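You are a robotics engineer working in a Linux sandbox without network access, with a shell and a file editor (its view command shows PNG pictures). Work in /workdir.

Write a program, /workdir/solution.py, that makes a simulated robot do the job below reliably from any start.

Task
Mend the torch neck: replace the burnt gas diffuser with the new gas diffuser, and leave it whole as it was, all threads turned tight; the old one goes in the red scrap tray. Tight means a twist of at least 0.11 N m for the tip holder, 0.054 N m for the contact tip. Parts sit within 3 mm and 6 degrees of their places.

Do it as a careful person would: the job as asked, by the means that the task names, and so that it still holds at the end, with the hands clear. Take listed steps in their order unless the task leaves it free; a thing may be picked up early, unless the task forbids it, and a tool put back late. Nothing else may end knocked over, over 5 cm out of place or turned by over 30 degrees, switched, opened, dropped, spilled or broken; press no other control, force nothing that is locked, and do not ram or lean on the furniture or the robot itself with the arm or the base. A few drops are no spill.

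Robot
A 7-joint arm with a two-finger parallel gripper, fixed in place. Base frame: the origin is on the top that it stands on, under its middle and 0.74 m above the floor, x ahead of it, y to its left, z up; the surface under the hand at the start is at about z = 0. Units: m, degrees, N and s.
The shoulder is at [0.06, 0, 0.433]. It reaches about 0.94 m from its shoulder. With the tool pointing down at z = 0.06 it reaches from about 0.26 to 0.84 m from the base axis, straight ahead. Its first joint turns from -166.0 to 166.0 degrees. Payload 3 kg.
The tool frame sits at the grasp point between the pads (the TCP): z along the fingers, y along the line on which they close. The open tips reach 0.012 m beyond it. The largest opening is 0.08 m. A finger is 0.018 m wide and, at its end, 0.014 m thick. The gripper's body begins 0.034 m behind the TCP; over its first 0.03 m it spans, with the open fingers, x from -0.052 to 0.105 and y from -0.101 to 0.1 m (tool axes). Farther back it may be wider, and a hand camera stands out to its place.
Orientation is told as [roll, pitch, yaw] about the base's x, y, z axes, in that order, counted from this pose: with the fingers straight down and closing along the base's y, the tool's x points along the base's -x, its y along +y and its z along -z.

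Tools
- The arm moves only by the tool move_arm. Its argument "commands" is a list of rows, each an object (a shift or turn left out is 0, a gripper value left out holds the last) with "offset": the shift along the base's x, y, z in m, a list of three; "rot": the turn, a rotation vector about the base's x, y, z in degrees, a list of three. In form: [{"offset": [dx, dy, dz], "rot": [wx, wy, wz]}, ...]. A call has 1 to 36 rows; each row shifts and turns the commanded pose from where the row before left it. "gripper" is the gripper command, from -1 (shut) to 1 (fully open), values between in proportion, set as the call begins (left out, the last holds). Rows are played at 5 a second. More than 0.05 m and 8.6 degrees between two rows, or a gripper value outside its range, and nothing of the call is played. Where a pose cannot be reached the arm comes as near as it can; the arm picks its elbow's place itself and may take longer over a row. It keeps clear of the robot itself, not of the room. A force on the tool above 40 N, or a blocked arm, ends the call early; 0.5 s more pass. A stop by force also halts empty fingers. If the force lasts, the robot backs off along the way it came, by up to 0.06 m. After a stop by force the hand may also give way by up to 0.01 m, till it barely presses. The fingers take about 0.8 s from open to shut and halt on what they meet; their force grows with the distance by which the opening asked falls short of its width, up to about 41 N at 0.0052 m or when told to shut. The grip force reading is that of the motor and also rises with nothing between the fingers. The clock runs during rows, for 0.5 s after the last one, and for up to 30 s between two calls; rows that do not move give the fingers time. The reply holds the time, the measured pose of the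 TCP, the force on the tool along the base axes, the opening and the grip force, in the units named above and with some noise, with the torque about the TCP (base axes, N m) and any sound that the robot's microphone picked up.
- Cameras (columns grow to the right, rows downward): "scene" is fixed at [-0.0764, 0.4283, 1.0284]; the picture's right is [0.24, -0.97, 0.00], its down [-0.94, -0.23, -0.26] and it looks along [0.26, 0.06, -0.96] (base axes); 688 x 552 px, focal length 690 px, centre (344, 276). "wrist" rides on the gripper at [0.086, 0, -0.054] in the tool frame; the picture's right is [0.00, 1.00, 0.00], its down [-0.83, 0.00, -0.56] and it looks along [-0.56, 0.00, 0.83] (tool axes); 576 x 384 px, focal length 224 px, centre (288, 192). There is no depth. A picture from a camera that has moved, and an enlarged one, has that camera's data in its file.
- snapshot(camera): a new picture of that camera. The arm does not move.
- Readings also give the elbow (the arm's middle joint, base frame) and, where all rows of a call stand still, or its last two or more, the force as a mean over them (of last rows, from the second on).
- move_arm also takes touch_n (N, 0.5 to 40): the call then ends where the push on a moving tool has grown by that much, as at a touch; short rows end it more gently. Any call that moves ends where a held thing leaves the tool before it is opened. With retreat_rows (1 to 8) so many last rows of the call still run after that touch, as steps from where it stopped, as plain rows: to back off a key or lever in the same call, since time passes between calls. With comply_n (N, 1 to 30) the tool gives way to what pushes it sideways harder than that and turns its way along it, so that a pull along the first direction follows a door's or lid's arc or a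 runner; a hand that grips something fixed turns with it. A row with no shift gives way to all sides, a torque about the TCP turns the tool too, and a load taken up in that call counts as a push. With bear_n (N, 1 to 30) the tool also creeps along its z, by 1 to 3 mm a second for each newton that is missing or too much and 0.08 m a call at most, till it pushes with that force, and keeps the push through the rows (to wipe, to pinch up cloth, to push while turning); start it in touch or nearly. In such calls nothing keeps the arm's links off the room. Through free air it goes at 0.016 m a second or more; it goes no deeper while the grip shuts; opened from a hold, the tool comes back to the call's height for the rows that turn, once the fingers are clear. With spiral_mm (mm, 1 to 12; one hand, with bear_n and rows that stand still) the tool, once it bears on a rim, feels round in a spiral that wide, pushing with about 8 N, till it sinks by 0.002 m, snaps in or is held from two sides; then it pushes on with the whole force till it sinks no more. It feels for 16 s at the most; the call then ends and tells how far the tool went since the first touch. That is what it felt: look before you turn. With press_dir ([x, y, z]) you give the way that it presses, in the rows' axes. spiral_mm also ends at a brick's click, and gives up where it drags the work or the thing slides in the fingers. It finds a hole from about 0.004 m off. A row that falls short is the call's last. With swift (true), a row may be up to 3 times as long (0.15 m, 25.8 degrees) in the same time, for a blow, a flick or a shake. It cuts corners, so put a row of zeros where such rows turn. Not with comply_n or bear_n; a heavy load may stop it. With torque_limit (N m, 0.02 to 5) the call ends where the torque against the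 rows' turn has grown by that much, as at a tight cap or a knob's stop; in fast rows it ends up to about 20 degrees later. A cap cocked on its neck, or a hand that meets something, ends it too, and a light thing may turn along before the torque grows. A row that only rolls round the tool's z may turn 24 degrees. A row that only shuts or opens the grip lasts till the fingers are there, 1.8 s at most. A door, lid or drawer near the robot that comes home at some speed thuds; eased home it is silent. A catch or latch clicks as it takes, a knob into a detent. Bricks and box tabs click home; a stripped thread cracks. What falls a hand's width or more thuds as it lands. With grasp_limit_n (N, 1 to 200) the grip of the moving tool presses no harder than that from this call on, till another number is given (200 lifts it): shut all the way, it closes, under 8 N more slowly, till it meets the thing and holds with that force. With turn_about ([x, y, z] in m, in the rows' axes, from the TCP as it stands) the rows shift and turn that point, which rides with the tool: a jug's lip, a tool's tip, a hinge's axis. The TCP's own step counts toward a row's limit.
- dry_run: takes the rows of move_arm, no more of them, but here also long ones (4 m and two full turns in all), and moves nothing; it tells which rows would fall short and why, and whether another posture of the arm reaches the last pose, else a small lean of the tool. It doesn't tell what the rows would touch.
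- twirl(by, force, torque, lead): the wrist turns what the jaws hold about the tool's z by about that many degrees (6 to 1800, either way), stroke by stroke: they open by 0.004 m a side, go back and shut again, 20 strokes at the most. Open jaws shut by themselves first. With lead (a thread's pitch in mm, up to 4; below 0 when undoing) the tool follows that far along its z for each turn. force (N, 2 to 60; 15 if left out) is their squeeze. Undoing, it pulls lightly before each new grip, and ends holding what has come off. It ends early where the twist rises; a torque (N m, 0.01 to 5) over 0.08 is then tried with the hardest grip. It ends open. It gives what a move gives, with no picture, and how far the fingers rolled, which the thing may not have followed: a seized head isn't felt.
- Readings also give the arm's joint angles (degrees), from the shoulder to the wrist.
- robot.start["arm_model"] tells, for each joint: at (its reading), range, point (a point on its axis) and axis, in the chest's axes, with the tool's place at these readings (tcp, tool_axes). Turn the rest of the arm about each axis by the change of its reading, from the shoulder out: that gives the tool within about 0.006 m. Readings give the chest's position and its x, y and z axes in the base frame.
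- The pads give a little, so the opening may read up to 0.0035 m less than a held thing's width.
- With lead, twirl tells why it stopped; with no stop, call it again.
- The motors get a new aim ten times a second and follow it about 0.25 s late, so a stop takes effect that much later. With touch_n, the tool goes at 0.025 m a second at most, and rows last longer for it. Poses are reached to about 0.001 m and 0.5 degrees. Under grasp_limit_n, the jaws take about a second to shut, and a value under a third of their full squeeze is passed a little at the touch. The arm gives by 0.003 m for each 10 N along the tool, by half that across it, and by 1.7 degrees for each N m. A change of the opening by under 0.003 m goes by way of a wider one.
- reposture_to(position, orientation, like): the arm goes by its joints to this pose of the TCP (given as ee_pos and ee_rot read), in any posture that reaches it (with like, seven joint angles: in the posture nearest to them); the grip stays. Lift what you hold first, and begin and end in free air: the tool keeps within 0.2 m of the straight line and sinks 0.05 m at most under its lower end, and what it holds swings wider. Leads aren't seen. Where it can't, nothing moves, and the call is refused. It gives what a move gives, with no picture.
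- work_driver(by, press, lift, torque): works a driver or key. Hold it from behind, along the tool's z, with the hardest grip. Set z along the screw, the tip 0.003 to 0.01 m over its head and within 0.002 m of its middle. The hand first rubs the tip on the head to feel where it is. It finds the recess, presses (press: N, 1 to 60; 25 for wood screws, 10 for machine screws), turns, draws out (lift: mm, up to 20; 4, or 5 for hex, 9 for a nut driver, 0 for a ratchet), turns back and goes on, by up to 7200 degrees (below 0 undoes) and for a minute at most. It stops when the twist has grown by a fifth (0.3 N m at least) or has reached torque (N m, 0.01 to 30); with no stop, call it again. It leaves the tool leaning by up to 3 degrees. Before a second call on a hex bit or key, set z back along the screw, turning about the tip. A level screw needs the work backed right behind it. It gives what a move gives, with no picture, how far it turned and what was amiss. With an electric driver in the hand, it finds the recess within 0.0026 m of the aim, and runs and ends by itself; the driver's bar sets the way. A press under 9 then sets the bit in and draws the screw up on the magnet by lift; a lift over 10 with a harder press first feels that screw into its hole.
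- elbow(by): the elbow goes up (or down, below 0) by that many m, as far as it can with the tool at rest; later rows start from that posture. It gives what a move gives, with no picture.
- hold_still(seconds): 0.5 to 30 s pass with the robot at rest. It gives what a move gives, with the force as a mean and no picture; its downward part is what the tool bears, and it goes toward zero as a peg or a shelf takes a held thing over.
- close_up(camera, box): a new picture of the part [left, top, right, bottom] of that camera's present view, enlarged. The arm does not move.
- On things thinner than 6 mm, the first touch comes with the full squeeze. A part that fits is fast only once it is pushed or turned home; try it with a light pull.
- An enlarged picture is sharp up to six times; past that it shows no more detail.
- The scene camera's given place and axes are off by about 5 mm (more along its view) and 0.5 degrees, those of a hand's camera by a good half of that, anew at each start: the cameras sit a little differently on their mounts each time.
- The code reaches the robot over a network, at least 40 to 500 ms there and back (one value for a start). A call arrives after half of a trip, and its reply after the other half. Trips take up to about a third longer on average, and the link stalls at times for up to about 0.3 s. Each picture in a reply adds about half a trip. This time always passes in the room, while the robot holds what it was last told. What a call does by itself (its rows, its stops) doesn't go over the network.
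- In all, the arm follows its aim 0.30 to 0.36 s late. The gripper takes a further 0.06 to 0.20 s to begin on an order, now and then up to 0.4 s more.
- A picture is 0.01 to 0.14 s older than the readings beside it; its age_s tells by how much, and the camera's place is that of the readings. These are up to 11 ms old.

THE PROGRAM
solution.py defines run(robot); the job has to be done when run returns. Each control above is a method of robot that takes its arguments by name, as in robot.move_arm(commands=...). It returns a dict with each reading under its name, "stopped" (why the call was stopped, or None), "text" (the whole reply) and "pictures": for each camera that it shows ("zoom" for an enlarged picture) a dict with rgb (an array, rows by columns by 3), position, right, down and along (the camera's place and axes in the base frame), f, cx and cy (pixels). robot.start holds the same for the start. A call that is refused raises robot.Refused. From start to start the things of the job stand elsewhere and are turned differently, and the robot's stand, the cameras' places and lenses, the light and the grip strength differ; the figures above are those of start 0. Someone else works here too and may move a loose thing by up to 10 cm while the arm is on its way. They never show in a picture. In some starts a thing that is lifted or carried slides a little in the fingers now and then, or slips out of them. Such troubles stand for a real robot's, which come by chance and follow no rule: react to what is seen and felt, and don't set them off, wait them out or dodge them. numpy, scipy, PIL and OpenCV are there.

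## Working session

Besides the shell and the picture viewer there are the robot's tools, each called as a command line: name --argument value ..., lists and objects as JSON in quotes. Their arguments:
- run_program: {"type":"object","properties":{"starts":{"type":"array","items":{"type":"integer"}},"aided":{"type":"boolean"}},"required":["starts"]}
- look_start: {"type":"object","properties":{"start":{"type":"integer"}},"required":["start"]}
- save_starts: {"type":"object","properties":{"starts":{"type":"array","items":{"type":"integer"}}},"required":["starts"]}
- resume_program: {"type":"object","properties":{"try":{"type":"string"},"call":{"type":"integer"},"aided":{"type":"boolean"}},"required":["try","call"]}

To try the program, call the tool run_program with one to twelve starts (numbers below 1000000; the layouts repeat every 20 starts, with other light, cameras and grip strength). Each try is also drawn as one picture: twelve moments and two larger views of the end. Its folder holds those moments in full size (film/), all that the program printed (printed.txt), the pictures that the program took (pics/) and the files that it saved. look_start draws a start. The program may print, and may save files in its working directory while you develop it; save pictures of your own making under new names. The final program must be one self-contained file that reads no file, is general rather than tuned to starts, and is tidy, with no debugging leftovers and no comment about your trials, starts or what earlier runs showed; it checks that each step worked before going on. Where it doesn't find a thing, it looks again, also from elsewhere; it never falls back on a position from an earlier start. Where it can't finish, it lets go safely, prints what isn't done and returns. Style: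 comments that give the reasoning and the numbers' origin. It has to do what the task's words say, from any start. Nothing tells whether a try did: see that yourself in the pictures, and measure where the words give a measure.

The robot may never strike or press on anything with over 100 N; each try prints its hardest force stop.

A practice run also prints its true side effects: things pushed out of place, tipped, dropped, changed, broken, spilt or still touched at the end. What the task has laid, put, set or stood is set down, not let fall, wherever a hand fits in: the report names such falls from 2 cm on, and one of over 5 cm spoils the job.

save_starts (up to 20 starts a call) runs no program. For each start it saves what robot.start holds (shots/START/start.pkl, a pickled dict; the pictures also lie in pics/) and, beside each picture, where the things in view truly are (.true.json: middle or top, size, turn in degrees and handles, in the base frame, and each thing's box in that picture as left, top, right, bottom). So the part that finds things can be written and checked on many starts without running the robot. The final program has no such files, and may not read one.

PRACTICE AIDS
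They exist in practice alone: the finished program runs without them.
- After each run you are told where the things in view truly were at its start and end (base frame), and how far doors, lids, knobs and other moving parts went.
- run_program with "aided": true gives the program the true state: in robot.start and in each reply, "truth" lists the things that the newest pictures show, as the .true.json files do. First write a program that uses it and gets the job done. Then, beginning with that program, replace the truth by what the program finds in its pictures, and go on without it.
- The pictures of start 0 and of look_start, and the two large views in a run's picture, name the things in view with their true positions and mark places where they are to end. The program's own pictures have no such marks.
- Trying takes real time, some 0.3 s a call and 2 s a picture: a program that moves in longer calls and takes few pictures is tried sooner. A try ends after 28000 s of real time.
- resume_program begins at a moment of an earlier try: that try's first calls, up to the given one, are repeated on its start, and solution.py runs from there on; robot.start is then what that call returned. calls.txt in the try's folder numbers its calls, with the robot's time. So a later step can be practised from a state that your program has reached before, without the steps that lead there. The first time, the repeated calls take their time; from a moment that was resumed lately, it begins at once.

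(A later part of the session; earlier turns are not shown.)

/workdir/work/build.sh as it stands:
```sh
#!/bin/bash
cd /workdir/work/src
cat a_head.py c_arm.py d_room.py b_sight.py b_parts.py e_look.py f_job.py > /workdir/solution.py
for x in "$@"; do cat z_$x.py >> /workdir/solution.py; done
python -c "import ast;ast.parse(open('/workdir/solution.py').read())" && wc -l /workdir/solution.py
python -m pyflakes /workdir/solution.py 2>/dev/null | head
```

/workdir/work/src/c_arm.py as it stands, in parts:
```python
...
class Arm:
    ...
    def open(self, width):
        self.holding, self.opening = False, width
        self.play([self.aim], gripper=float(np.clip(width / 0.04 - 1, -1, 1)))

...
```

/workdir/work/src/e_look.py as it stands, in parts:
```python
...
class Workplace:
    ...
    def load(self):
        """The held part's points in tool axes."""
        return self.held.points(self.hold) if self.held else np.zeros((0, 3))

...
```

```bash
cd /workdir/work && cat src/b_sight.py src/b_parts.py
```

```text
# ---------------------------------------------------------------- pictures

class Picture:
    """A picture with its camera. The offset corrects the camera's place; the hand's hulls mark what it hides."""

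    def __init__(self, data, offset=0.0, hand=()):
        self.eye = np.array(data['position'], float) + offset
        self.basis = np.array([data['right'], data['down'], data['along']], float)
        self.focal = data['f']
        self.centre = np.array([data['cx'], data['cy']]) - 0.5
        # Logarithms turn light and colour cast into constants; the 6 keeps the grain of dark places down.
        self.log = np.log(np.asarray(data['rgb'], np.float32) + 6)
        self.size = np.array(self.log.shape[1::-1])
        self.visible = np.ones(self.log.shape[:2], np.float32)
        for points in hand:
            cv2.fillConvexPoly(self.visible, cv2.convexHull(self.pixels(points).round().astype(np.int32)), 0.0)
        self.edge_fields = {}

    def pixels(self, points):
        local = (points - self.eye) @ self.basis.T
        return self.centre + self.focal * local[..., :2] / np.maximum(local[..., 2:], 0.005)

    def read(self, image, pixels):
        """The image's values at these pixels, 0 beyond its border."""
        flat = np.resize(pixels.astype(np.float32), (pixels.size // 2000 + 1, 1000, 2))
        values = cv2.remap(image, flat, None, cv2.INTER_LINEAR).reshape(-1, *image.shape[2:])
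        return values[:pixels.size // 2].reshape(*pixels.shape[:-1], *image.shape[2:])

    def at(self, image, points):
        return self.read(image, self.pixels(points))

    @cached_property
    def colours(self):
        """Masks of the things' colours, told from the bench's own green so that light and cast drop out."""
        red, green, blue = cv2.split(cv2.GaussianBlur(self.log, (0, 0), 0.7))
        tints = np.dstack([red - green, blue - green, (red + green + blue) / 3])
        # A cast trades red for blue and leaves their sum, which is about -0.14 on the bench and 0 on grey things.
        greenish = (abs(tints[..., 0] + tints[..., 1] + 0.15) < 0.06) & (abs(tints[..., 0] - tints[..., 1]) < 0.35)
        red, blue, light = cv2.split(tints - (np.median(tints[greenish], axis=0) if greenish.any() else 0))
        # Measured (red, blue): plate (-0.3, 0.14), rack (0.27, -0.28), tray (1.2, 0.05), paper (0.12, 0.02).
        # Each bound lies about halfway between such a colour and its neighbour's.
        masks = {'teal': (red < -0.13) & (blue > 0.06) & (blue < 0.3) & (blue < -0.75 * red),
                 'tan': (red > 0.15) & (red < 0.5) & (blue < -0.14),
                 'red': (red > 0.55) & (blue > -0.15),
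                 'white': (abs(red - 0.13) < 0.1) & (abs(blue - 0.02) < 0.11) & (light > 0.2),
                 'bench': (abs(red) < 0.08) & (abs(blue) < 0.07) & (red + blue < 0.08) & (abs(light + 0.1) < 0.5)}
        # The rack's labels count as rack: they are up to 19 pixels long.
        filled = cv2.morphologyEx(masks['tan'].astype(np.uint8), cv2.MORPH_CLOSE, np.ones((19, 19)))
        masks['tan'] |= (filled > 0) & ~masks['bench']
        return {name: mask * self.visible for name, mask in masks.items()}

    def near(self, colour, pixels):
        """A mask of the places within so many pixels of that colour."""
        return cv2.dilate(self.colours[colour], np.ones((2 * int(pixels) + 1,) * 2))

    @cached_property
    def specks(self):
        """A mask of what is small and stands out from its surroundings by 15 % in some colour."""
        grey = (self.log * 45).astype(np.uint8)
        odd = cv2.absdiff(grey, cv2.medianBlur(grey, 31)).max(axis=2) > 0.15 * 45
        return cv2.morphologyEx(odd * self.visible, cv2.MORPH_CLOSE, np.ones((9, 9)))

    @cached_property
    def roughness(self):
        """Fine texture, from 0 to 1: about 0.7 on an enlarged knurl and 0.25 on smooth metal."""
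        grey = self.log.mean(axis=2)
        fine = abs(cv2.GaussianBlur(grey, (0, 0), 0.5) - cv2.GaussianBlur(grey, (0, 0), 1))
        fine = cv2.GaussianBlur(fine, (0, 0), 2)
        return fine / (fine + 0.02) * self.visible

    def edges(self, blur):
        """The edges as vectors at twice their angle, so that dark-to-light and light-to-dark count alike.
        Their length nears 1 for steps of well over 8 % in brightness."""
        blur = round(max(blur, 0.6), 1)
        if blur not in self.edge_fields:
            down, right = np.gradient(cv2.GaussianBlur(self.log, (0, 0), blur), axis=(0, 1))
            field = np.dstack([(right ** 2 - down ** 2).mean(axis=2), (2 * right * down).mean(axis=2)])
            field *= 2 * np.pi * (blur ** 2 + 0.5)
            step = np.sqrt(np.linalg.norm(field, axis=2)) + 1e-6
            self.edge_fields[blur] = field * (self.visible / (step * (step + 0.08)))[..., None]
        return self.edge_fields[blur]


def climb(score, seeds, steps, rounds=9):
    """The best-scoring pose near the seeds: the best are tried a step to each side, ever fewer of them and with
    ever smaller steps. The score also gets the step's share of the first, to blur by."""
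    around = np.array(list(product((0, -1, 1), repeat=len(steps)))) * np.array(steps)
    poses = np.asarray(seeds, float)
    for share in 0.65 ** np.arange(rounds + 1):
        values = np.concatenate([score(poses[i:i + 3000], share) for i in range(0, len(poses), 3000)])
        best = poses[np.argsort(-values)[:4 + int(60 * share ** 2)]]
        poses = np.unique((best[:, None] + around * share).reshape(-1, len(steps)), axis=0)
    return best[0], float(values.max())


def patch(middle, reach, step):
    """Level places (x, y) that fill a circle."""
    line = np.arange(-(reach // step), reach // step + 1) * step
    places = np.stack(np.meshgrid(line, line), axis=-1).reshape(-1, 2)
    return places[np.linalg.norm(places, axis=1) <= reach] + middle[:2]


def with_yaws(places, step):
    yaws = np.arange(0, 360, step)
    return np.column_stack([np.repeat(places, len(yaws), axis=0), np.tile(yaws, len(places))])


# ---------------------------------------------------------------- the things on the bench

STEM_TOP = 0.136


def rim(xs, ys, z, out):
    """Points along a level rectangle's sides, that much outside of it."""
    (x0, x1), (y0, y1) = xs, ys
    return np.vstack([grid(xs, (y, y), (z, z), (x1 - x0) / 12) for y in (y0 - out, y1 + out)] +
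                     [grid((x, x), ys, (z, z), (y1 - y0) / 8) for x in (x0 - out, x1 + out)])


def sloped(points):
    """Lays level points onto the leaflet's face, which rises 0.26 m over 0.147 m."""
    return np.column_stack([points[:, 0], np.outer(points[:, 1], unit(np.array([0.147, 0.26])))])


class Fixture:
    """A thing known by a coloured rectangular face; all sizes are measured in the pictures."""

    def __init__(self, colour, xs, ys, heights, bodies, lay=lambda points: points, marks=None):
        self.colour, self.bodies, self.marks = colour, bodies, marks
        self.half_sizes = np.ptp([xs, ys], axis=1) / 2
        self.step = min(np.ptp(ys) / 6, 0.03)
        self.inside, self.outside = (
            lay(np.vstack([rim(xs, ys, z, side * self.step * 0.5 ** i) for z in heights for i in range(4)]))
            for side in (-1, 1))
        self.middle = self.inside.mean(axis=0)

    def score(self, pictures, poses, share):
        """For the share of the outline where the colour ends; against, where it goes on or bench lies inside."""
        def world(points):
            level = (points[:, 0] + 1j * points[:, 1]) * np.exp(1j * np.radians(poses[:, 2:]))
            return np.dstack([level.real + poses[:, :1], level.imag + poses[:, 1:2], 0 * level.real + points[:, 2]])

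        inside, outside = world(self.inside), world(self.outside)
        total = 0.0
        for picture in pictures:
            own, pale, bench = (picture.colours[name] for name in (self.colour, 'white', 'bench'))
            within = picture.at(np.dstack([own, bench]), inside)
            beyond = picture.at(picture.visible - np.maximum(1.5 * own, pale), outside)
            outline = (within[..., 0] * beyond).mean(axis=1)
            if self.marks:
                colour, points = self.marks
                outline *= 0.2 + 0.8 * picture.at(picture.near(colour, 2 + 12 * share), world(points)).mean(axis=1)
            total += outline - within[..., 1].mean(axis=1) / 4
        return total

    def refine(self, pictures, seeds):
        return climb(partial(self.score, pictures), seeds, [self.step, self.step, 6.0], 10)

    def find(self, pictures, middle, reach):
        """Place and yaw of the best match within reach, and its score: up to about 1 for each picture."""
        places = patch(middle, reach, self.step)
        points = np.column_stack([places, np.full(len(places), self.middle[2])])
        seen = sum(picture.at(picture.near(self.colour, 15), points) for picture in pictures)
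        seeds = with_yaws(places[seen > 0.5], 10)
        if not len(seeds):
            return None, 0.0
        shift = complex(*self.middle[:2]) * np.exp(1j * np.radians(seeds[:, 2]))
        return self.refine(pictures, seeds - np.column_stack([shift.real, shift.imag, 0 * shift.real]))

    def solids(self, pose):
        return [Solid(placed(body, pose, pose[2])) for body in self.bodies]


# The torch's frame has its origin under the upright stem and x towards the clamp, whose top is white. Its bodies
# are plate, clamp, neck (level, then rising), collar, seat and stem, and the wall, along which it is screwed down.
TORCH = Fixture('teal', (-0.0405, 0.1375), (-0.044, 0.044), [0.006],
                [box((-0.0405, 0.1375), (-0.044, 0.044), (0, 0.008)),
                 box((0.054, 0.092), (-0.027, 0.027), (0, 0.048)),
                 box((0.092, 0.147), (-0.018, 0.018), (0, 0.046)),
                 box((0.01, 0.054), (-0.01, 0.01), (0.017, 0.042)),
                 np.vstack([box((0.002, 0.03), (-0.01, 0.01), (0.03,)), box((-0.012, 0.012), (-0.01, 0.01), (0.066,))]),
                 box((-0.013, 0.013), (-0.013, 0.013), (0.066, 0.084)),
                 box((-0.009, 0.009), (-0.009, 0.009), (0.084, 0.1)),
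                 box((-0.005, 0.005), (-0.005, 0.005), (0.1, STEM_TOP)),
                 box((-1.0, 1.0), (-0.6, -0.465), (0, 1.2))],
                marks=('white', grid((0.058, 0.083), (-0.02, 0.02), (0.055, 0.055))))
RACK = Fixture('tan', (-0.145, 0.145), (-0.035, 0.035), [0.014], [box((-0.145, 0.145), (-0.035, 0.035), (0, 0.014))])
TRAY = Fixture('red', (-0.065, 0.065), (-0.048, 0.048), [0.0, 0.03],
               [box((x, x + 0.005), (-0.048, 0.048), (0, 0.03)) for x in (-0.065, 0.06)] +
               [box((-0.065, 0.065), (y, y + 0.005), (0, 0.03)) for y in (-0.048, 0.043)])
# Floor and wall are as pale as the leaflet, but lack its teal drawings.
LEAFLET = Fixture('white', (-0.21, 0.21), (0.0, 0.3), [0.0],
                  [np.vstack([box((-0.21, 0.21), (0, 0.193), (0,)), box((-0.21, 0.21), (0.14, 0.153), (0.265,))])],
                  sloped, ('teal', sloped(np.vstack([box((0.12, 0.155, 0.19), (0.052, 0.085), (0,)),
                                                     [(0.065, 0.042, 0), (-0.127, 0.188, 0)]]))))


# ---------------------------------------------------------------- the torch's parts

Sighting = namedtuple('Sighting', 'score foot axis')


class Hold(namedtuple('Hold', 'foot axis')):
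    """A held part's foot and axis, in tool axes."""

    @property
    def lean(self):
        """The tool's pitch at which the part is upright; it lies level at a pitch of 90 degrees less."""
        return float(np.degrees(np.arctan2(self.axis[0], -self.axis[2])))


def stands(pose):
    return pose.axis[2] > 0.9


def best_of(sightings):
    return max(sightings, key=lambda seen: seen.score, default=Sighting(0.0, None, UP))


def level(height):
    """A floor of one height."""
    return lambda places: np.full(len(places), height)


class Part:
    """A turned part. Its profile is a list of (radius, height over its foot), as measured in enlarged pictures;
    seat is its foot's height on the torch, grip the TCP's height over its foot, width what the jaws then read.
    Lying, it is gripped at one of the lying_grips from its foot, best at the first; set down with up to steady
    degrees of tilt, it rights itself. Knurl is the two heights between which it is knurled.
    Foot and axis tell where it rests or, while that is not known, where it was last."""

    def __init__(self, name, profile, bores, seat, grip, width, lying_grips, steady, knurl=None):
        self.name, self.seat, self.grip, self.width = name, seat, grip, width
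        self.lying_grips, self.steady, self.knurl = lying_grips, steady, knurl
        self.radius, self.height = np.max(profile, axis=0)
        self.short = self.height < 0.03
        self.known, self.foot, self.axis = False, None, UP
        # Samples along the sides: radius, height, slope, length, left or right.
        flanks = []
        for (r0, z0), (r1, z1) in zip(profile, profile[1:]):
            count = int(np.ceil((z1 - z0) / 0.004))
            flanks += [(r0 + (r1 - r0) * share, z0 + (z1 - z0) * share, (r1 - r0) / (z1 - z0), (z1 - z0) / count, side)
                       for share in (np.arange(count) + 0.5) / count for side in (-1, 1)]
        self.flanks = np.array(flanks).T
        # Samples round the end faces: radius, height, angle, the way the face looks, whether it is a bore.
        circles = [(*profile[0], -1, 0), (*profile[-1], 1, 0), (bores[0], 0, -1, 1), (bores[1], self.height, 1, 1)]
        self.circles = np.array([(r, z, angle, facing, bore) for r, z, facing, bore in circles if r
                                 for angle in np.linspace(-np.pi, np.pi, 20, endpoint=False) + np.pi / 20]).T

    def rests(self, foot, axis=UP):
        self.known, self.foot, self.axis = True, foot, axis

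    def middle(self, pose):
        """The part's middle for anything that has a foot and an axis: itself, a sighting or a hold."""
        return pose.foot + self.height / 2 * pose.axis

    def points(self, pose):
        """Points on a cylinder round the part."""
        across = unit(np.cross(pose.axis, (0.6, 0.8, 0.01)))
        circle = [np.cos(a) * across + np.sin(a) * np.cross(pose.axis, across) for a in np.arange(8) * np.pi / 4]
        return np.array([pose.foot + z * pose.axis + self.radius * out for out in circle
                         for z in np.linspace(0, self.height, 2 + int(self.height / 0.015))])

    def span(self, axes):
        """The opening that the part takes up between jaws with these axes; they meet 0.04 m of its length at most."""
        along = min(abs(self.axis @ axes[:, 1]), 1)
        return round(self.width * np.sqrt(1 - along ** 2) + min(self.height, 0.04) * along, 3)

    def hold_in(self, tcp, axes):
        """How the part comes to sit in jaws that shut there: they centre it and turn it square to them, while
        along their faces it stays where it is."""
        axis, along = unit(self.axis @ axes * [1, 0, 1]), (tcp - self.foot) @ self.axis
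        return Hold((self.foot + along * self.axis - tcp) @ axes * [1, 0, 1] - along * axis, axis)

    def outline(self, feet, axes, eye):
        """For each pose, the part's edges as seen from the eye: short strokes (middles, vectors), none if hidden."""
        high = ((eye - feet) * axes).sum(axis=1, keepdims=True)
        aside = eye - feet - high * axes
        far = np.linalg.norm(aside, axis=1, keepdims=True) + 1e-9
        frame = np.stack([aside / far, np.cross(axes, aside / far), axes], axis=1)
        # A side shows as an edge where its tangent plane passes through the eye.
        r, z, slope, length, side = self.flanks
        cos = (r + slope * (high - z)) / far
        sin = side * np.sqrt(np.clip(1 - cos ** 2, 0, 1))
        middles = [np.dstack([r * cos, r * sin, z + 0 * cos])]
        strokes = [np.dstack([slope * cos, slope * sin, 1 + 0 * cos]) * (length * (abs(cos) < 1))[..., None]]
        r, z, angle, facing, bore = self.circles
        cos, sin = np.cos(angle), np.sin(angle)
        shown = (facing * (high - z) > 0.2 * far) | ((bore == 0) & (cos * far > r))
        middles.append(np.column_stack([r * cos, r * sin, z]) + 0 * far[..., None])
        strokes.append(np.column_stack([-sin, cos, 0 * r]) * (r * np.pi / 10 * shown)[..., None])
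        return feet[:, None] + np.hstack(middles) @ frame, np.hstack(strokes) @ frame

    def match(self, picture, feet, axes, blur):
        """How well the picture's edges run along the outline: about 0 on average, 0.5 to 0.8 on the part."""
        middles, strokes = self.outline(feet, axes + 0 * feet, picture.eye)
        pixels = picture.pixels(middles)
        strokes = (picture.pixels(middles + strokes) - pixels) @ np.array([1, 1j])
        length = abs(strokes) + 1e-9
        edges = picture.read(picture.edges(blur), pixels) @ np.array([1, 1j])
        return -(edges.conj() * strokes ** 2 / length).real.sum(axis=1) / length.sum(axis=1)

    def match_knurl(self, picture, feet, axes):
        """How much rougher the picture is on the knurled band than before and behind it. A lying part needs that,
        as its shiny sides mirror the bench and its ends are much alike."""
        if not self.knurl:
            return 0.0
        low, high = self.knurl
        heights = low - 0.004, low + 0.002, (low + high) / 2, high - 0.002, high + 0.004
        z, angle = box(heights, np.linspace(-1, 1, 5)).T
        side = unit(np.cross(axes, picture.eye - feet))
        local = np.column_stack([self.radius * np.sin(angle), self.radius * np.cos(angle), z])
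        rough = picture.at(picture.roughness, feet[:, None] + local @ np.stack([side, np.cross(side, axes), axes], 1))
        on_band = (low < z) & (z < high)
        return (rough[:, on_band].mean(axis=1) - rough[:, ~on_band].mean(axis=1)) * (axes[:, 2] < 0.9)

    def fit(self, picture, posed, seeds, steps, handicap=lambda poses: 0.0):
        """The best match near the seeds; posed turns an array of them into feet and axes. The picture is blurred by
        0.0012 m at first, so that no edge falls between two seeds, and by 0.00025 m in the end."""
        scale = picture.focal / np.linalg.norm(posed(seeds[:1])[0] + self.height / 2 * UP - picture.eye)

        def score(poses, share):
            feet, axes = posed(poses)
            outline = self.match(picture, feet, axes, scale * max(0.0012 * share, 0.00025))
            return outline + self.match_knurl(picture, feet, axes) / 2 - handicap(poses)

        best, value = climb(score, seeds, steps)
        (foot,), (axis,) = posed(best[None])
        return Sighting(value, foot, axis)

    def resting(self, floor, poses):
        """Feet and axes for poses on the floor: (x, y) stands, (x, y, yaw) lies with its middle there."""
        places = np.column_stack([poses[:, :2], floor(poses[:, :2])])
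        if poses.shape[1] == 2:
            return places, UP + 0 * places
        axes = np.column_stack([np.cos(np.radians(poses[:, 2])), np.sin(np.radians(poses[:, 2])), 0 * poses[:, 2]])
        return places + self.radius * UP - axes * self.height / 2, axes

    def fit_resting(self, picture, middle, reach, floor, lying=False):
        """The best match within reach of that place, standing or lying on the floor (a height for each place)."""
        seeds, steps = patch(middle, reach, 0.002), [0.002, 0.002]
        if lying:
            # In one step of turn, the part's ends move by under 0.005 m.
            turn = 180 / round(self.height / 0.003 + 6)
            seeds, steps = with_yaws(patch(middle, reach, 0.003), turn), [0.003, 0.003, turn]
        return self.fit(picture, partial(self.resting, floor), seeds, steps)

    def fit_leaning(self, picture, seen, floor):
        """The best match near a lying sighting, with one end propped up. The middle rises along its line of sight,
        where the picture has shown it."""
        middle = self.middle(seen)
        ray = (picture.eye - middle) / (picture.eye - middle)[2]

        def posed(poses):
            axes = Rotation.from_euler('yz', poses[:, 2:], degrees=True).apply([1, 0, 0])
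            half = self.height / 2 * axes
            middles = middle + poses[:, :2] @ np.eye(3)[:2]
            heights = floor(middles - np.sign(half[:, 2:]) * half) + self.radius + abs(half[:, 2])
            return middles + np.outer(heights - middle[2], ray) - half, axes

        shifts = (-0.004, 0, 0.004)
        seeds = box(shifts, shifts, range(-40, 41, 8), bearing(seen.axis) + np.arange(-15, 16, 5))
        return self.fit(picture, posed, seeds, [0.002, 0.002, 4, 3])

    def fit_freely(self, picture, foot):
        """The best upright match near a fair guess, with the distance from the camera free too: the size tells it."""
        ray = unit(foot + self.height * UP - picture.eye)
        across = unit(np.cross(ray, picture.basis[1]))
        ways = np.array([across, np.cross(ray, across), ray])
        return self.fit(picture, lambda shifts: (foot + shifts @ ways, UP + 0 * shifts), np.zeros((1, 3)),
                        [0.001, 0.001, 0.005])

    def fit_held(self, picture, tcp, frame, hold):
        """The best match in the jaws. They let the part slide along its axis, and a long one swing about their
        closing line and cock by its taper of 6 degrees; a little play along that line takes up the camera's error."""
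        along = hold.foot @ hold.axis

        def posed(poses):
            axes = Rotation.from_euler('yx', poses[:, 2:], degrees=True).apply(hold.axis)
            feet = hold.foot - along * hold.axis + (along - poses[:, :1]) * axes + poses[:, 1:2] * [0, 1, 0]
            return tcp + feet @ frame.T, axes @ frame.T

        slides = np.arange(-0.002, along + self.height + FINGER_REACH, 0.002)
        if self.short:
            return self.fit(picture, posed, box(slides, (0,), (0,), (0,)), [0.0015, 0.0006, 0, 0])
        # A swing goes along the camera's view and shows little: 10 degrees of it have to gain 0.02, the match's noise.
        return self.fit(picture, posed, box(slides, (0,), range(-40, 41, 4), (-4, 0, 4)), [0.0015, 0.0006, 3, 1.5],
                        lambda poses: 0.002 * abs(poses[:, 2]))

    def suspects(self, picture, places, floor, lying):
        """Of these places, those that look most like the part in a wide picture, each 0.02 m from the others."""
        tops = np.column_stack([places, floor(places) + (self.radius if lying else self.height)])
        poses = places[picture.at(picture.specks, tops) > 0.5]
        if lying:
            poses = with_yaws(poses, 20 if self.short else 10)
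        scores = np.concatenate([[]] + [self.match(picture, *self.resting(floor, poses[first:first + 3000]), 0.8)
                                        for first in range(0, len(poses), 3000)])
        # A few pixels wide, a part still scores over 0.3.
        while scores.max(initial=0) > 0.3:
            place = poses[scores.argmax(), :2]
            yield at_height(place, floor(place[None])[0])
            scores[np.linalg.norm(poses[:, :2] - place, axis=1) < 0.02] = 0

    def brightness(self, picture, seen):
        """The grey level that a quarter of the part exceeds in the picture."""
        inner = 0.8 * self.points(seen) + 0.2 * self.middle(seen)
        return np.exp(np.percentile(picture.at(picture.log, inner).mean(axis=1), 75))

    def colour_shares(self, picture, seen):
        """How much of the part's core shows each of the big things' colours."""
        core = (self.points(seen) + self.middle(seen)) / 2
        return {colour: picture.at(mask, core).mean() for colour, mask in picture.colours.items()}


def torch_parts():
    """Nozzle, tip holder with its contact tip, spatter ring, burnt diffuser, new diffuser. The fingertips stay
    0.0025 m clear of what a short part stands on, and the palm 0.006 m clear of a long part's top. The steady tilt
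    is about half of that at which the part would topple."""
    nozzle = [(0.0133, 0.0), (0.0133, 0.069), (0.0105, 0.097)]
    holder = [(0.0086, 0.0), (0.0086, 0.023), (0.0058, 0.026), (0.0058, 0.047), (0.003, 0.0532)]
    ring = [(0.0095, 0.0), (0.0095, 0.0086), (0.0088, 0.0092)]
    diffuser = [(0.0094, 0.0), (0.0094, 0.0158)]
    return (Part('nozzle', nozzle, (0.0105, 0.0082), 0.084, 0.070, 0.0263, (0.068, 0.055, 0.04, 0.025, 0.01, 0.085), 5,
                 knurl=(0.008, 0.024)),
            Part('tip holder', holder, (0.005, 0), 0.125, 0.026, 0.0168, (0.043, 0.016, 0.005, 0.036, 0.05), 10),
            Part('spatter ring', ring, (0.0072, 0.0072), 0.116, 0.0145, 0.018, (0.0045,), 30),
            Part('burnt diffuser', diffuser, (0.007, 0.007), 0.1, 0.0145, 0.018, (0.008,), 25),
            Part('new diffuser', diffuser, (0.007, 0.007), 0.1, 0.0145, 0.018, (0.008,), 25))
```

```bash
cd /workdir/work && ./build.sh && awk 'length>120' /workdir/solution.py | wc -l && grep -n -i -E "truth|spy|open\(['\"]|pickle|imwrite|debug" /workdir/solution.py | head
```

```text
1772 /workdir/solution.py
0
```

run_program --starts '[220,221,222,223,224,225,226,227,228,229]'

```text
start 220: the program ran to its end; ended at 615 s after 326 calls; force stops 0; side effects: none; picture: runs/066_start220/film.png
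truly, at the start (base frame, m): new gas diffuser middle [0.211, 0.432, 0.022], turned -36.0 degrees; contact tip middle [0.19, 0.55, 0.161], turned -90.0 degrees; gas nozzle middle [0.19, 0.55, 0.133], turned -90.0 degrees; red scrap tray top [0.075, 0.715, 0.004], turned -106.0 degrees
truly, at the end (base frame, m): contact tip middle [0.19, 0.55, 0.161], turned 175.0 degrees; gas nozzle middle [0.19, 0.55, 0.133], turned -90.0 degrees; burnt gas diffuser middle [0.077, 0.715, 0.012], turned -92.0 degrees; red scrap tray top [0.075, 0.715, 0.004], turned -106.0 degrees
Trying again: it slipped out of the fingers.
Trying again: it slipped out of the fingers.
The torch is mended and the burnt diffuser is scrapped.

start 221: the program ran to its end; ended at 576 s after 294 calls; force stops 0; side effects: none; picture: runs/066_start221/film.png
truly, at the start (base frame, m): new gas diffuser middle [0.34, 0.217, 0.008], turned -54.0 degrees; contact tip middle [0.24, 0.5, 0.161], turned -90.0 degrees; gas nozzle middle [0.24, 0.5, 0.133], turned -90.0 degrees; red scrap tray top [0.162, 0.722, 0.004], turned -75.0 degrees
truly, at the end (base frame, m): contact tip middle [0.24, 0.5, 0.161], turned 135.0 degrees; gas nozzle middle [0.24, 0.5, 0.133], turned -90.0 degrees; burnt gas diffuser middle [0.164, 0.722, 0.012], turned -70.0 degrees; red scrap tray top [0.162, 0.722, 0.004], turned -75.0 degrees
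The torch is mended and the burnt diffuser is scrapped.

start 222: the program ran to its end; ended at 577 s after 301 calls; force stops 1, the hardest at 40 N; side effects: none; picture: runs/066_start222/film.png
truly, at the start (base frame, m): new gas diffuser middle [0.817, 0.187, 0.022], turned -7.0 degrees; contact tip middle [0.55, 0.19, 0.161], turned 0.0 degrees; gas nozzle middle [0.55, 0.19, 0.133], turned 0.0 degrees; red scrap tray top [0.38, 0.278, 0.004], turned 39.0 degrees; leaflet middle [0.558, 0.486, 0.133], turned 1.0 degrees; scrap tray middle [0.38, 0.278, 0.015], turned 39.0 degrees
truly, at the end (base frame, m): contact tip middle [0.55, 0.19, 0.161], turned 92.0 degrees; gas nozzle middle [0.55, 0.191, 0.133], turned -4.0 degrees; burnt gas diffuser middle [0.381, 0.278, 0.012], turned -18.0 degrees; red scrap tray top [0.38, 0.278, 0.004], turned 39.0 degrees
The torch is mended and the burnt diffuser is scrapped.

start 223: the program ran to its end; ended at 545 s after 284 calls; force stops 0; side effects: none; picture: runs/066_start223/film.png
truly, at the start (base frame, m): new gas diffuser middle [0.26, 0.357, 0.008], turned -111.0 degrees; contact tip middle [0.19, 0.45, 0.161], turned -90.0 degrees; gas nozzle middle [0.19, 0.45, 0.133], turned -90.0 degrees; red scrap tray top [0.249, 0.681, 0.004], turned -55.0 degrees; leaflet middle [0.572, 0.421, 0.133], turned -94.0 degrees
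truly, at the end (base frame, m): contact tip middle [0.19, 0.45, 0.161], turned 167.0 degrees; gas nozzle middle [0.19, 0.451, 0.133], turned -90.0 degrees; burnt gas diffuser middle [0.248, 0.683, 0.012], turned -89.0 degrees; red scrap tray top [0.249, 0.681, 0.004], turned -55.0 degrees
The torch is mended and the burnt diffuser is scrapped.

start 224: the program ran to its end; ended at 559 s after 286 calls; force stops 0; side effects: none; picture: runs/066_start224/film.png
truly, at the start (base frame, m): new gas diffuser middle [0.184, 0.366, 0.008], turned -53.0 degrees; contact tip middle [0.24, 0.5, 0.161], turned -90.0 degrees; gas nozzle middle [0.24, 0.5, 0.133], turned -90.0 degrees; red scrap tray top [0.137, 0.629, 0.004], turned -97.0 degrees; scrap tray middle [0.137, 0.629, 0.015], turned -97.0 degrees
truly, at the end (base frame, m): contact tip middle [0.24, 0.5, 0.161], turned 142.0 degrees; gas nozzle middle [0.24, 0.5, 0.133], turned -90.0 degrees; burnt gas diffuser middle [0.139, 0.631, 0.012], turned -111.0 degrees; red scrap tray top [0.137, 0.629, 0.004], turned -97.0 degrees
The torch is mended and the burnt diffuser is scrapped.

start 225: the program ran to its end; ended at 637 s after 295 calls; force stops 1, the hardest at 40 N; side effects: none; picture: runs/066_start225/film.png
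truly, at the start (base frame, m): new gas diffuser middle [0.347, 0.147, 0.008], turned -20.0 degrees; contact tip middle [0.24, 0.4, 0.161], turned -90.0 degrees; gas nozzle middle [0.24, 0.4, 0.133], turned -90.0 degrees; red scrap tray top [0.15, 0.565, 0.004], turned -119.0 degrees
truly, at the end (base frame, m): contact tip middle [0.24, 0.4, 0.161], turned 74.0 degrees; gas nozzle middle [0.24, 0.4, 0.133], turned -89.0 degrees; burnt gas diffuser middle [0.154, 0.568, 0.012], turned -109.0 degrees; red scrap tray top [0.15, 0.565, 0.004], turned -119.0 degrees; leaflet middle [0.448, 0.533, 0.133], turned -94.0 degrees
The torch is mended and the burnt diffuser is scrapped.

start 226: the program ran to its end; ended at 623 s after 339 calls; force stops 1, the hardest at 40 N; side effects: none; picture: runs/066_start226/film.png
truly, at the start (base frame, m): new gas diffuser middle [0.098, 0.32, 0.008], turned 176.0 degrees; contact tip middle [0.19, 0.4, 0.161], turned -90.0 degrees; gas nozzle middle [0.19, 0.4, 0.133], turned -90.0 degrees; red scrap tray top [0.226, 0.663, 0.004], turned -91.0 degrees; leaflet middle [0.409, 0.531, 0.133], turned -96.0 degrees
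truly, at the end (base frame, m): contact tip middle [0.19, 0.4, 0.161], turned 153.0 degrees; gas nozzle middle [0.19, 0.4, 0.133], turned -50.0 degrees; burnt gas diffuser middle [0.226, 0.663, 0.012], turned -86.0 degrees; red scrap tray top [0.226, 0.663, 0.004], turned -91.0 degrees; leaflet middle [0.409, 0.531, 0.133], turned -96.0 degrees
Trying again: it slipped out of the fingers.
Trying again: it slipped out of the fingers.
The torch is mended and the burnt diffuser is scrapped.

start 227: the program ran to its end; ended at 397 s after 366 calls; force stops 0; side effects: none; picture: runs/066_start227/film.png
truly, at the start (base frame, m): new gas diffuser middle [0.311, 0.308, 0.008], turned -133.0 degrees; gas nozzle middle [0.24, 0.5, 0.133], turned -90.0 degrees; red scrap tray top [0.198, 0.765, 0.004], turned -73.0 degrees
truly, at the end (base frame, m): new gas diffuser middle [0.311, 0.308, 0.008], turned -133.0 degrees; spatter ring middle [0.24, 0.5, 0.121], turned -90.0 degrees; tip holder middle [0.223, 0.558, 0.054], turned 2.0 degrees; contact tip middle [0.223, 0.58, 0.052], turned 2.0 degrees; gas nozzle middle [0.081, 0.498, 0.049], turned -90.0 degrees; burnt gas diffuser middle [0.24, 0.5, 0.108], turned -90.0 degrees; red scrap tray top [0.198, 0.765, 0.004], turned -73.0 degrees; leaflet middle [0.459, 0.561, 0.133], turned -96.0 degrees
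Trying again: it slipped out of the fingers.
Trying again: it slipped out of the fingers.
Cannot unscrew the tip holder: the tip holder is not to be seen.
Not done: unscrew the tip holder; take the spatter ring off; scrap the burnt diffuser; put the new diffuser on; put the spatter ring on; screw the tip holder tight; tighten the contact tip; push the nozzle on.

start 228: the program ran to its end; ended at 675 s after 279 calls; force stops 0; side effects: none; picture: runs/066_start228/film.png
truly, at the start (base frame, m): new gas diffuser middle [0.0, 0.455, 0.008], turned 133.0 degrees; contact tip middle [0.09, 0.55, 0.161], turned -90.0 degrees; gas nozzle middle [0.09, 0.55, 0.133], turned -90.0 degrees; red scrap tray top [-0.007, 0.809, 0.004], turned -73.0 degrees
truly, at the end (base frame, m): contact tip middle [0.09, 0.55, 0.161], turned -132.0 degrees; gas nozzle middle [0.09, 0.55, 0.133], turned -90.0 degrees; burnt gas diffuser middle [-0.003, 0.811, 0.012], turned 165.0 degrees; red scrap tray top [-0.007, 0.809, 0.004], turned -73.0 degrees; leaflet middle [0.361, 0.5, 0.133], turned -108.0 degrees
The torch is mended and the burnt diffuser is scrapped.

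start 229: the program ran to its end; ended at 597 s after 325 calls; force stops 0; side effects: none; picture: runs/066_start229/film.png
truly, at the start (base frame, m): new gas diffuser middle [0.103, -0.236, 0.008], turned -95.0 degrees; contact tip middle [0.5, -0.24, 0.161], turned 180.0 degrees; gas nozzle middle [0.5, -0.24, 0.133], turned 180.0 degrees; red scrap tray top [0.755, -0.219, 0.004], turned -170.0 degrees
truly, at the end (base frame, m): contact tip middle [0.5, -0.24, 0.161], turned 44.0 degrees; gas nozzle middle [0.5, -0.24, 0.133], turned -180.0 degrees; burnt gas diffuser middle [0.758, -0.222, 0.012], turned 179.0 degrees; red scrap tray top [0.755, -0.219, 0.004], turned -170.0 degrees
Trying again: the new diffuser is not where it was.
The torch is mended and the burnt diffuser is scrapped.
```

View /workdir/runs/066_start227/film.png

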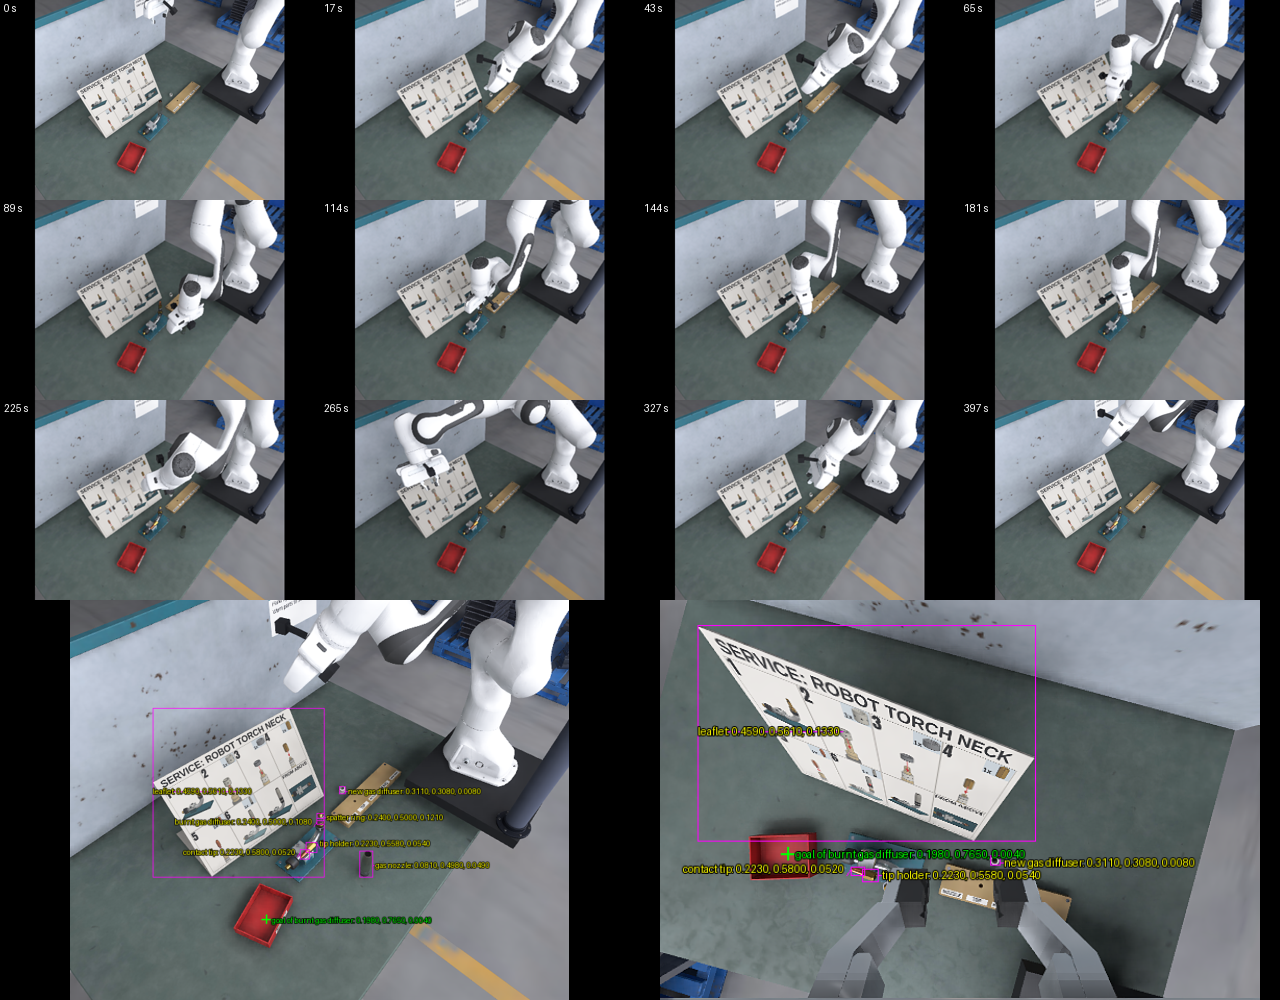

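```bash
cd /workdir; cp solution.py work/solution_066.py; ls runs/066_start227 ; ls runs/066_start227/pics | wc -l; cat runs/066_start227/calls.txt | cut -c1-170 | awk 'NR>60' | grep -v close_up | head -120
```

```text
calls.txt
film
film.png
pics
printed.txt
solution.py
466
61 83.6 s move_arm
62 83.7 s dry_run
63 89.0 s move_arm
64 89.1 s snapshot
65 95.4 s move_arm
66 97.1 s move_arm
67 98.8 s move_arm
68 98.9 s snapshot
70 100.6 s move_arm
71 101.8 s elbow
72 101.9 s dry_run
73 108.0 s move_arm
74 111.1 s move_arm
75 113.0 s move_arm
76 114.5 s move_arm
77 117.6 s move_arm
78 119.3 s move_arm
79 121.2 s move_arm
80 124.3 s move_arm
81 126.2 s move_arm
82 127.7 s move_arm
83 130.6 s move_arm
84 132.2 s move_arm
85 133.3 s move_arm
86 136.2 s move_arm
87 138.1 s move_arm
88 139.6 s move_arm
89 142.7 s move_arm
90 144.2 s move_arm
91 146.3 s move_arm
92 149.4 s move_arm
93 151.3 s move_arm
94 152.8 s move_arm
95 155.7 s move_arm
96 157.5 s move_arm
97 159.6 s move_arm
98 162.5 s move_arm
99 164.2 s move_arm
100 165.7 s move_arm
101 168.6 s move_arm
102 170.3 s move_arm
103 171.6 s move_arm
104 174.8 s move_arm
105 176.7 s move_arm
106 178.2 s move_arm
107 181.1 s move_arm
108 182.9 s move_arm
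109 185.4 s move_arm
110 188.6 s move_arm
111 190.7 s move_arm
112 192.2 s move_arm
113 195.1 s move_arm
114 197.6 s move_arm
115 198.5 s move_arm
116 200.6 s move_arm
117 202.1 s move_arm
118 203.6 s elbow
119 203.7 s dry_run
120 204.4 s move_arm
121 205.7 s move_arm
122 209.3 s hold_still
123 209.4 s dry_run
124 211.5 s move_arm
125 211.6 s dry_run
126 213.7 s move_arm
127 213.8 s snapshot
129 214.1 s dry_run
130 218.2 s move_arm
131 218.2 s snapshot
133 218.6 s dry_run
134 221.3 s move_arm
135 221.3 s snapshot
154 232.3 s dry_run
155 237.8 s move_arm
156 237.9 s snapshot
175 249.2 s dry_run
176 252.0 s move_arm
177 252.1 s snapshot
192 261.7 s dry_run
193 265.4 s move_arm
194 265.5 s snapshot
213 276.1 s dry_run
214 279.4 s move_arm
215 279.5 s snapshot
228 286.7 s dry_run
229 290.6 s move_arm
230 290.7 s snapshot
244 299.9 s dry_run
245 303.0 s move_arm
246 303.1 s snapshot
248 303.4 s dry_run
249 307.5 s move_arm
250 307.5 s snapshot
252 307.9 s dry_run
253 310.5 s move_arm
254 310.6 s snapshot
273 321.4 s dry_run
274 326.9 s move_arm
275 327.0 s snapshot
294 338.4 s dry_run
295 341.1 s move_arm
296 341.2 s snapshot
313 352.2 s dry_run
314 355.9 s move_arm
315 356.0 s snapshot
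334 367.8 s dry_run
335 371.1 s move_arm
336 371.1 s snapshot
350 380.7 s dry_run
351 384.6 s move_arm
352 384.7 s snapshot
365 394.2 s dry_run
366 396.5 s move_arm
```

```bash
cd /workdir/runs/066_start227/pics; ls | grep wrist.png | tr '\n' ' '; python - <<'E'
import cv2,glob,json,numpy as np
fs=sorted(glob.glob('*wrist.png'))
tiles=[]
for f in fs[-16:]:
    j=json.load(open(f.replace('.png','.json')))
    img=cv2.imread(f)
    B=np.array([j['right'],j['down'],j['along']]); l=B@(np.array([.223,.57,.054])-j['position'])
    u=np.array([j['cx'],j['cy']])+j['f']*l[:2]/l[2]
    h=int(0.07*j['f']/l[2])
    t=cv2.getRectSubPix(img,(2*h,2*h),tuple(map(float,u)))
    t=cv2.resize(t,(320,320),interpolation=cv2.INTER_CUBIC); cv2.putText(t,f[:4],(3,15),0,.5,(0,255,255)); tiles.append(t)
cv2.imwrite('/workdir/work/clamp_a.png',np.vstack([np.hstack(tiles[i:i+4]) for i in range(0,16,4)]))
E
```

```text
000_wrist.png 009_wrist.png 013_wrist.png 017_wrist.png 021_wrist.png 025_wrist.png 030_wrist.png 036_wrist.png 061_wrist.png 078_wrist.png 083_wrist.png 156_wrist.png 160_wrist.png 164_wrist.png 187_wrist.png 209_wrist.png 227_wrist.png 249_wrist.png 264_wrist.png 281_wrist.png 285_wrist.png 290_wrist.png 312_wrist.png 333_wrist.png 353_wrist.png 375_wrist.png 392_wrist.png 
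```

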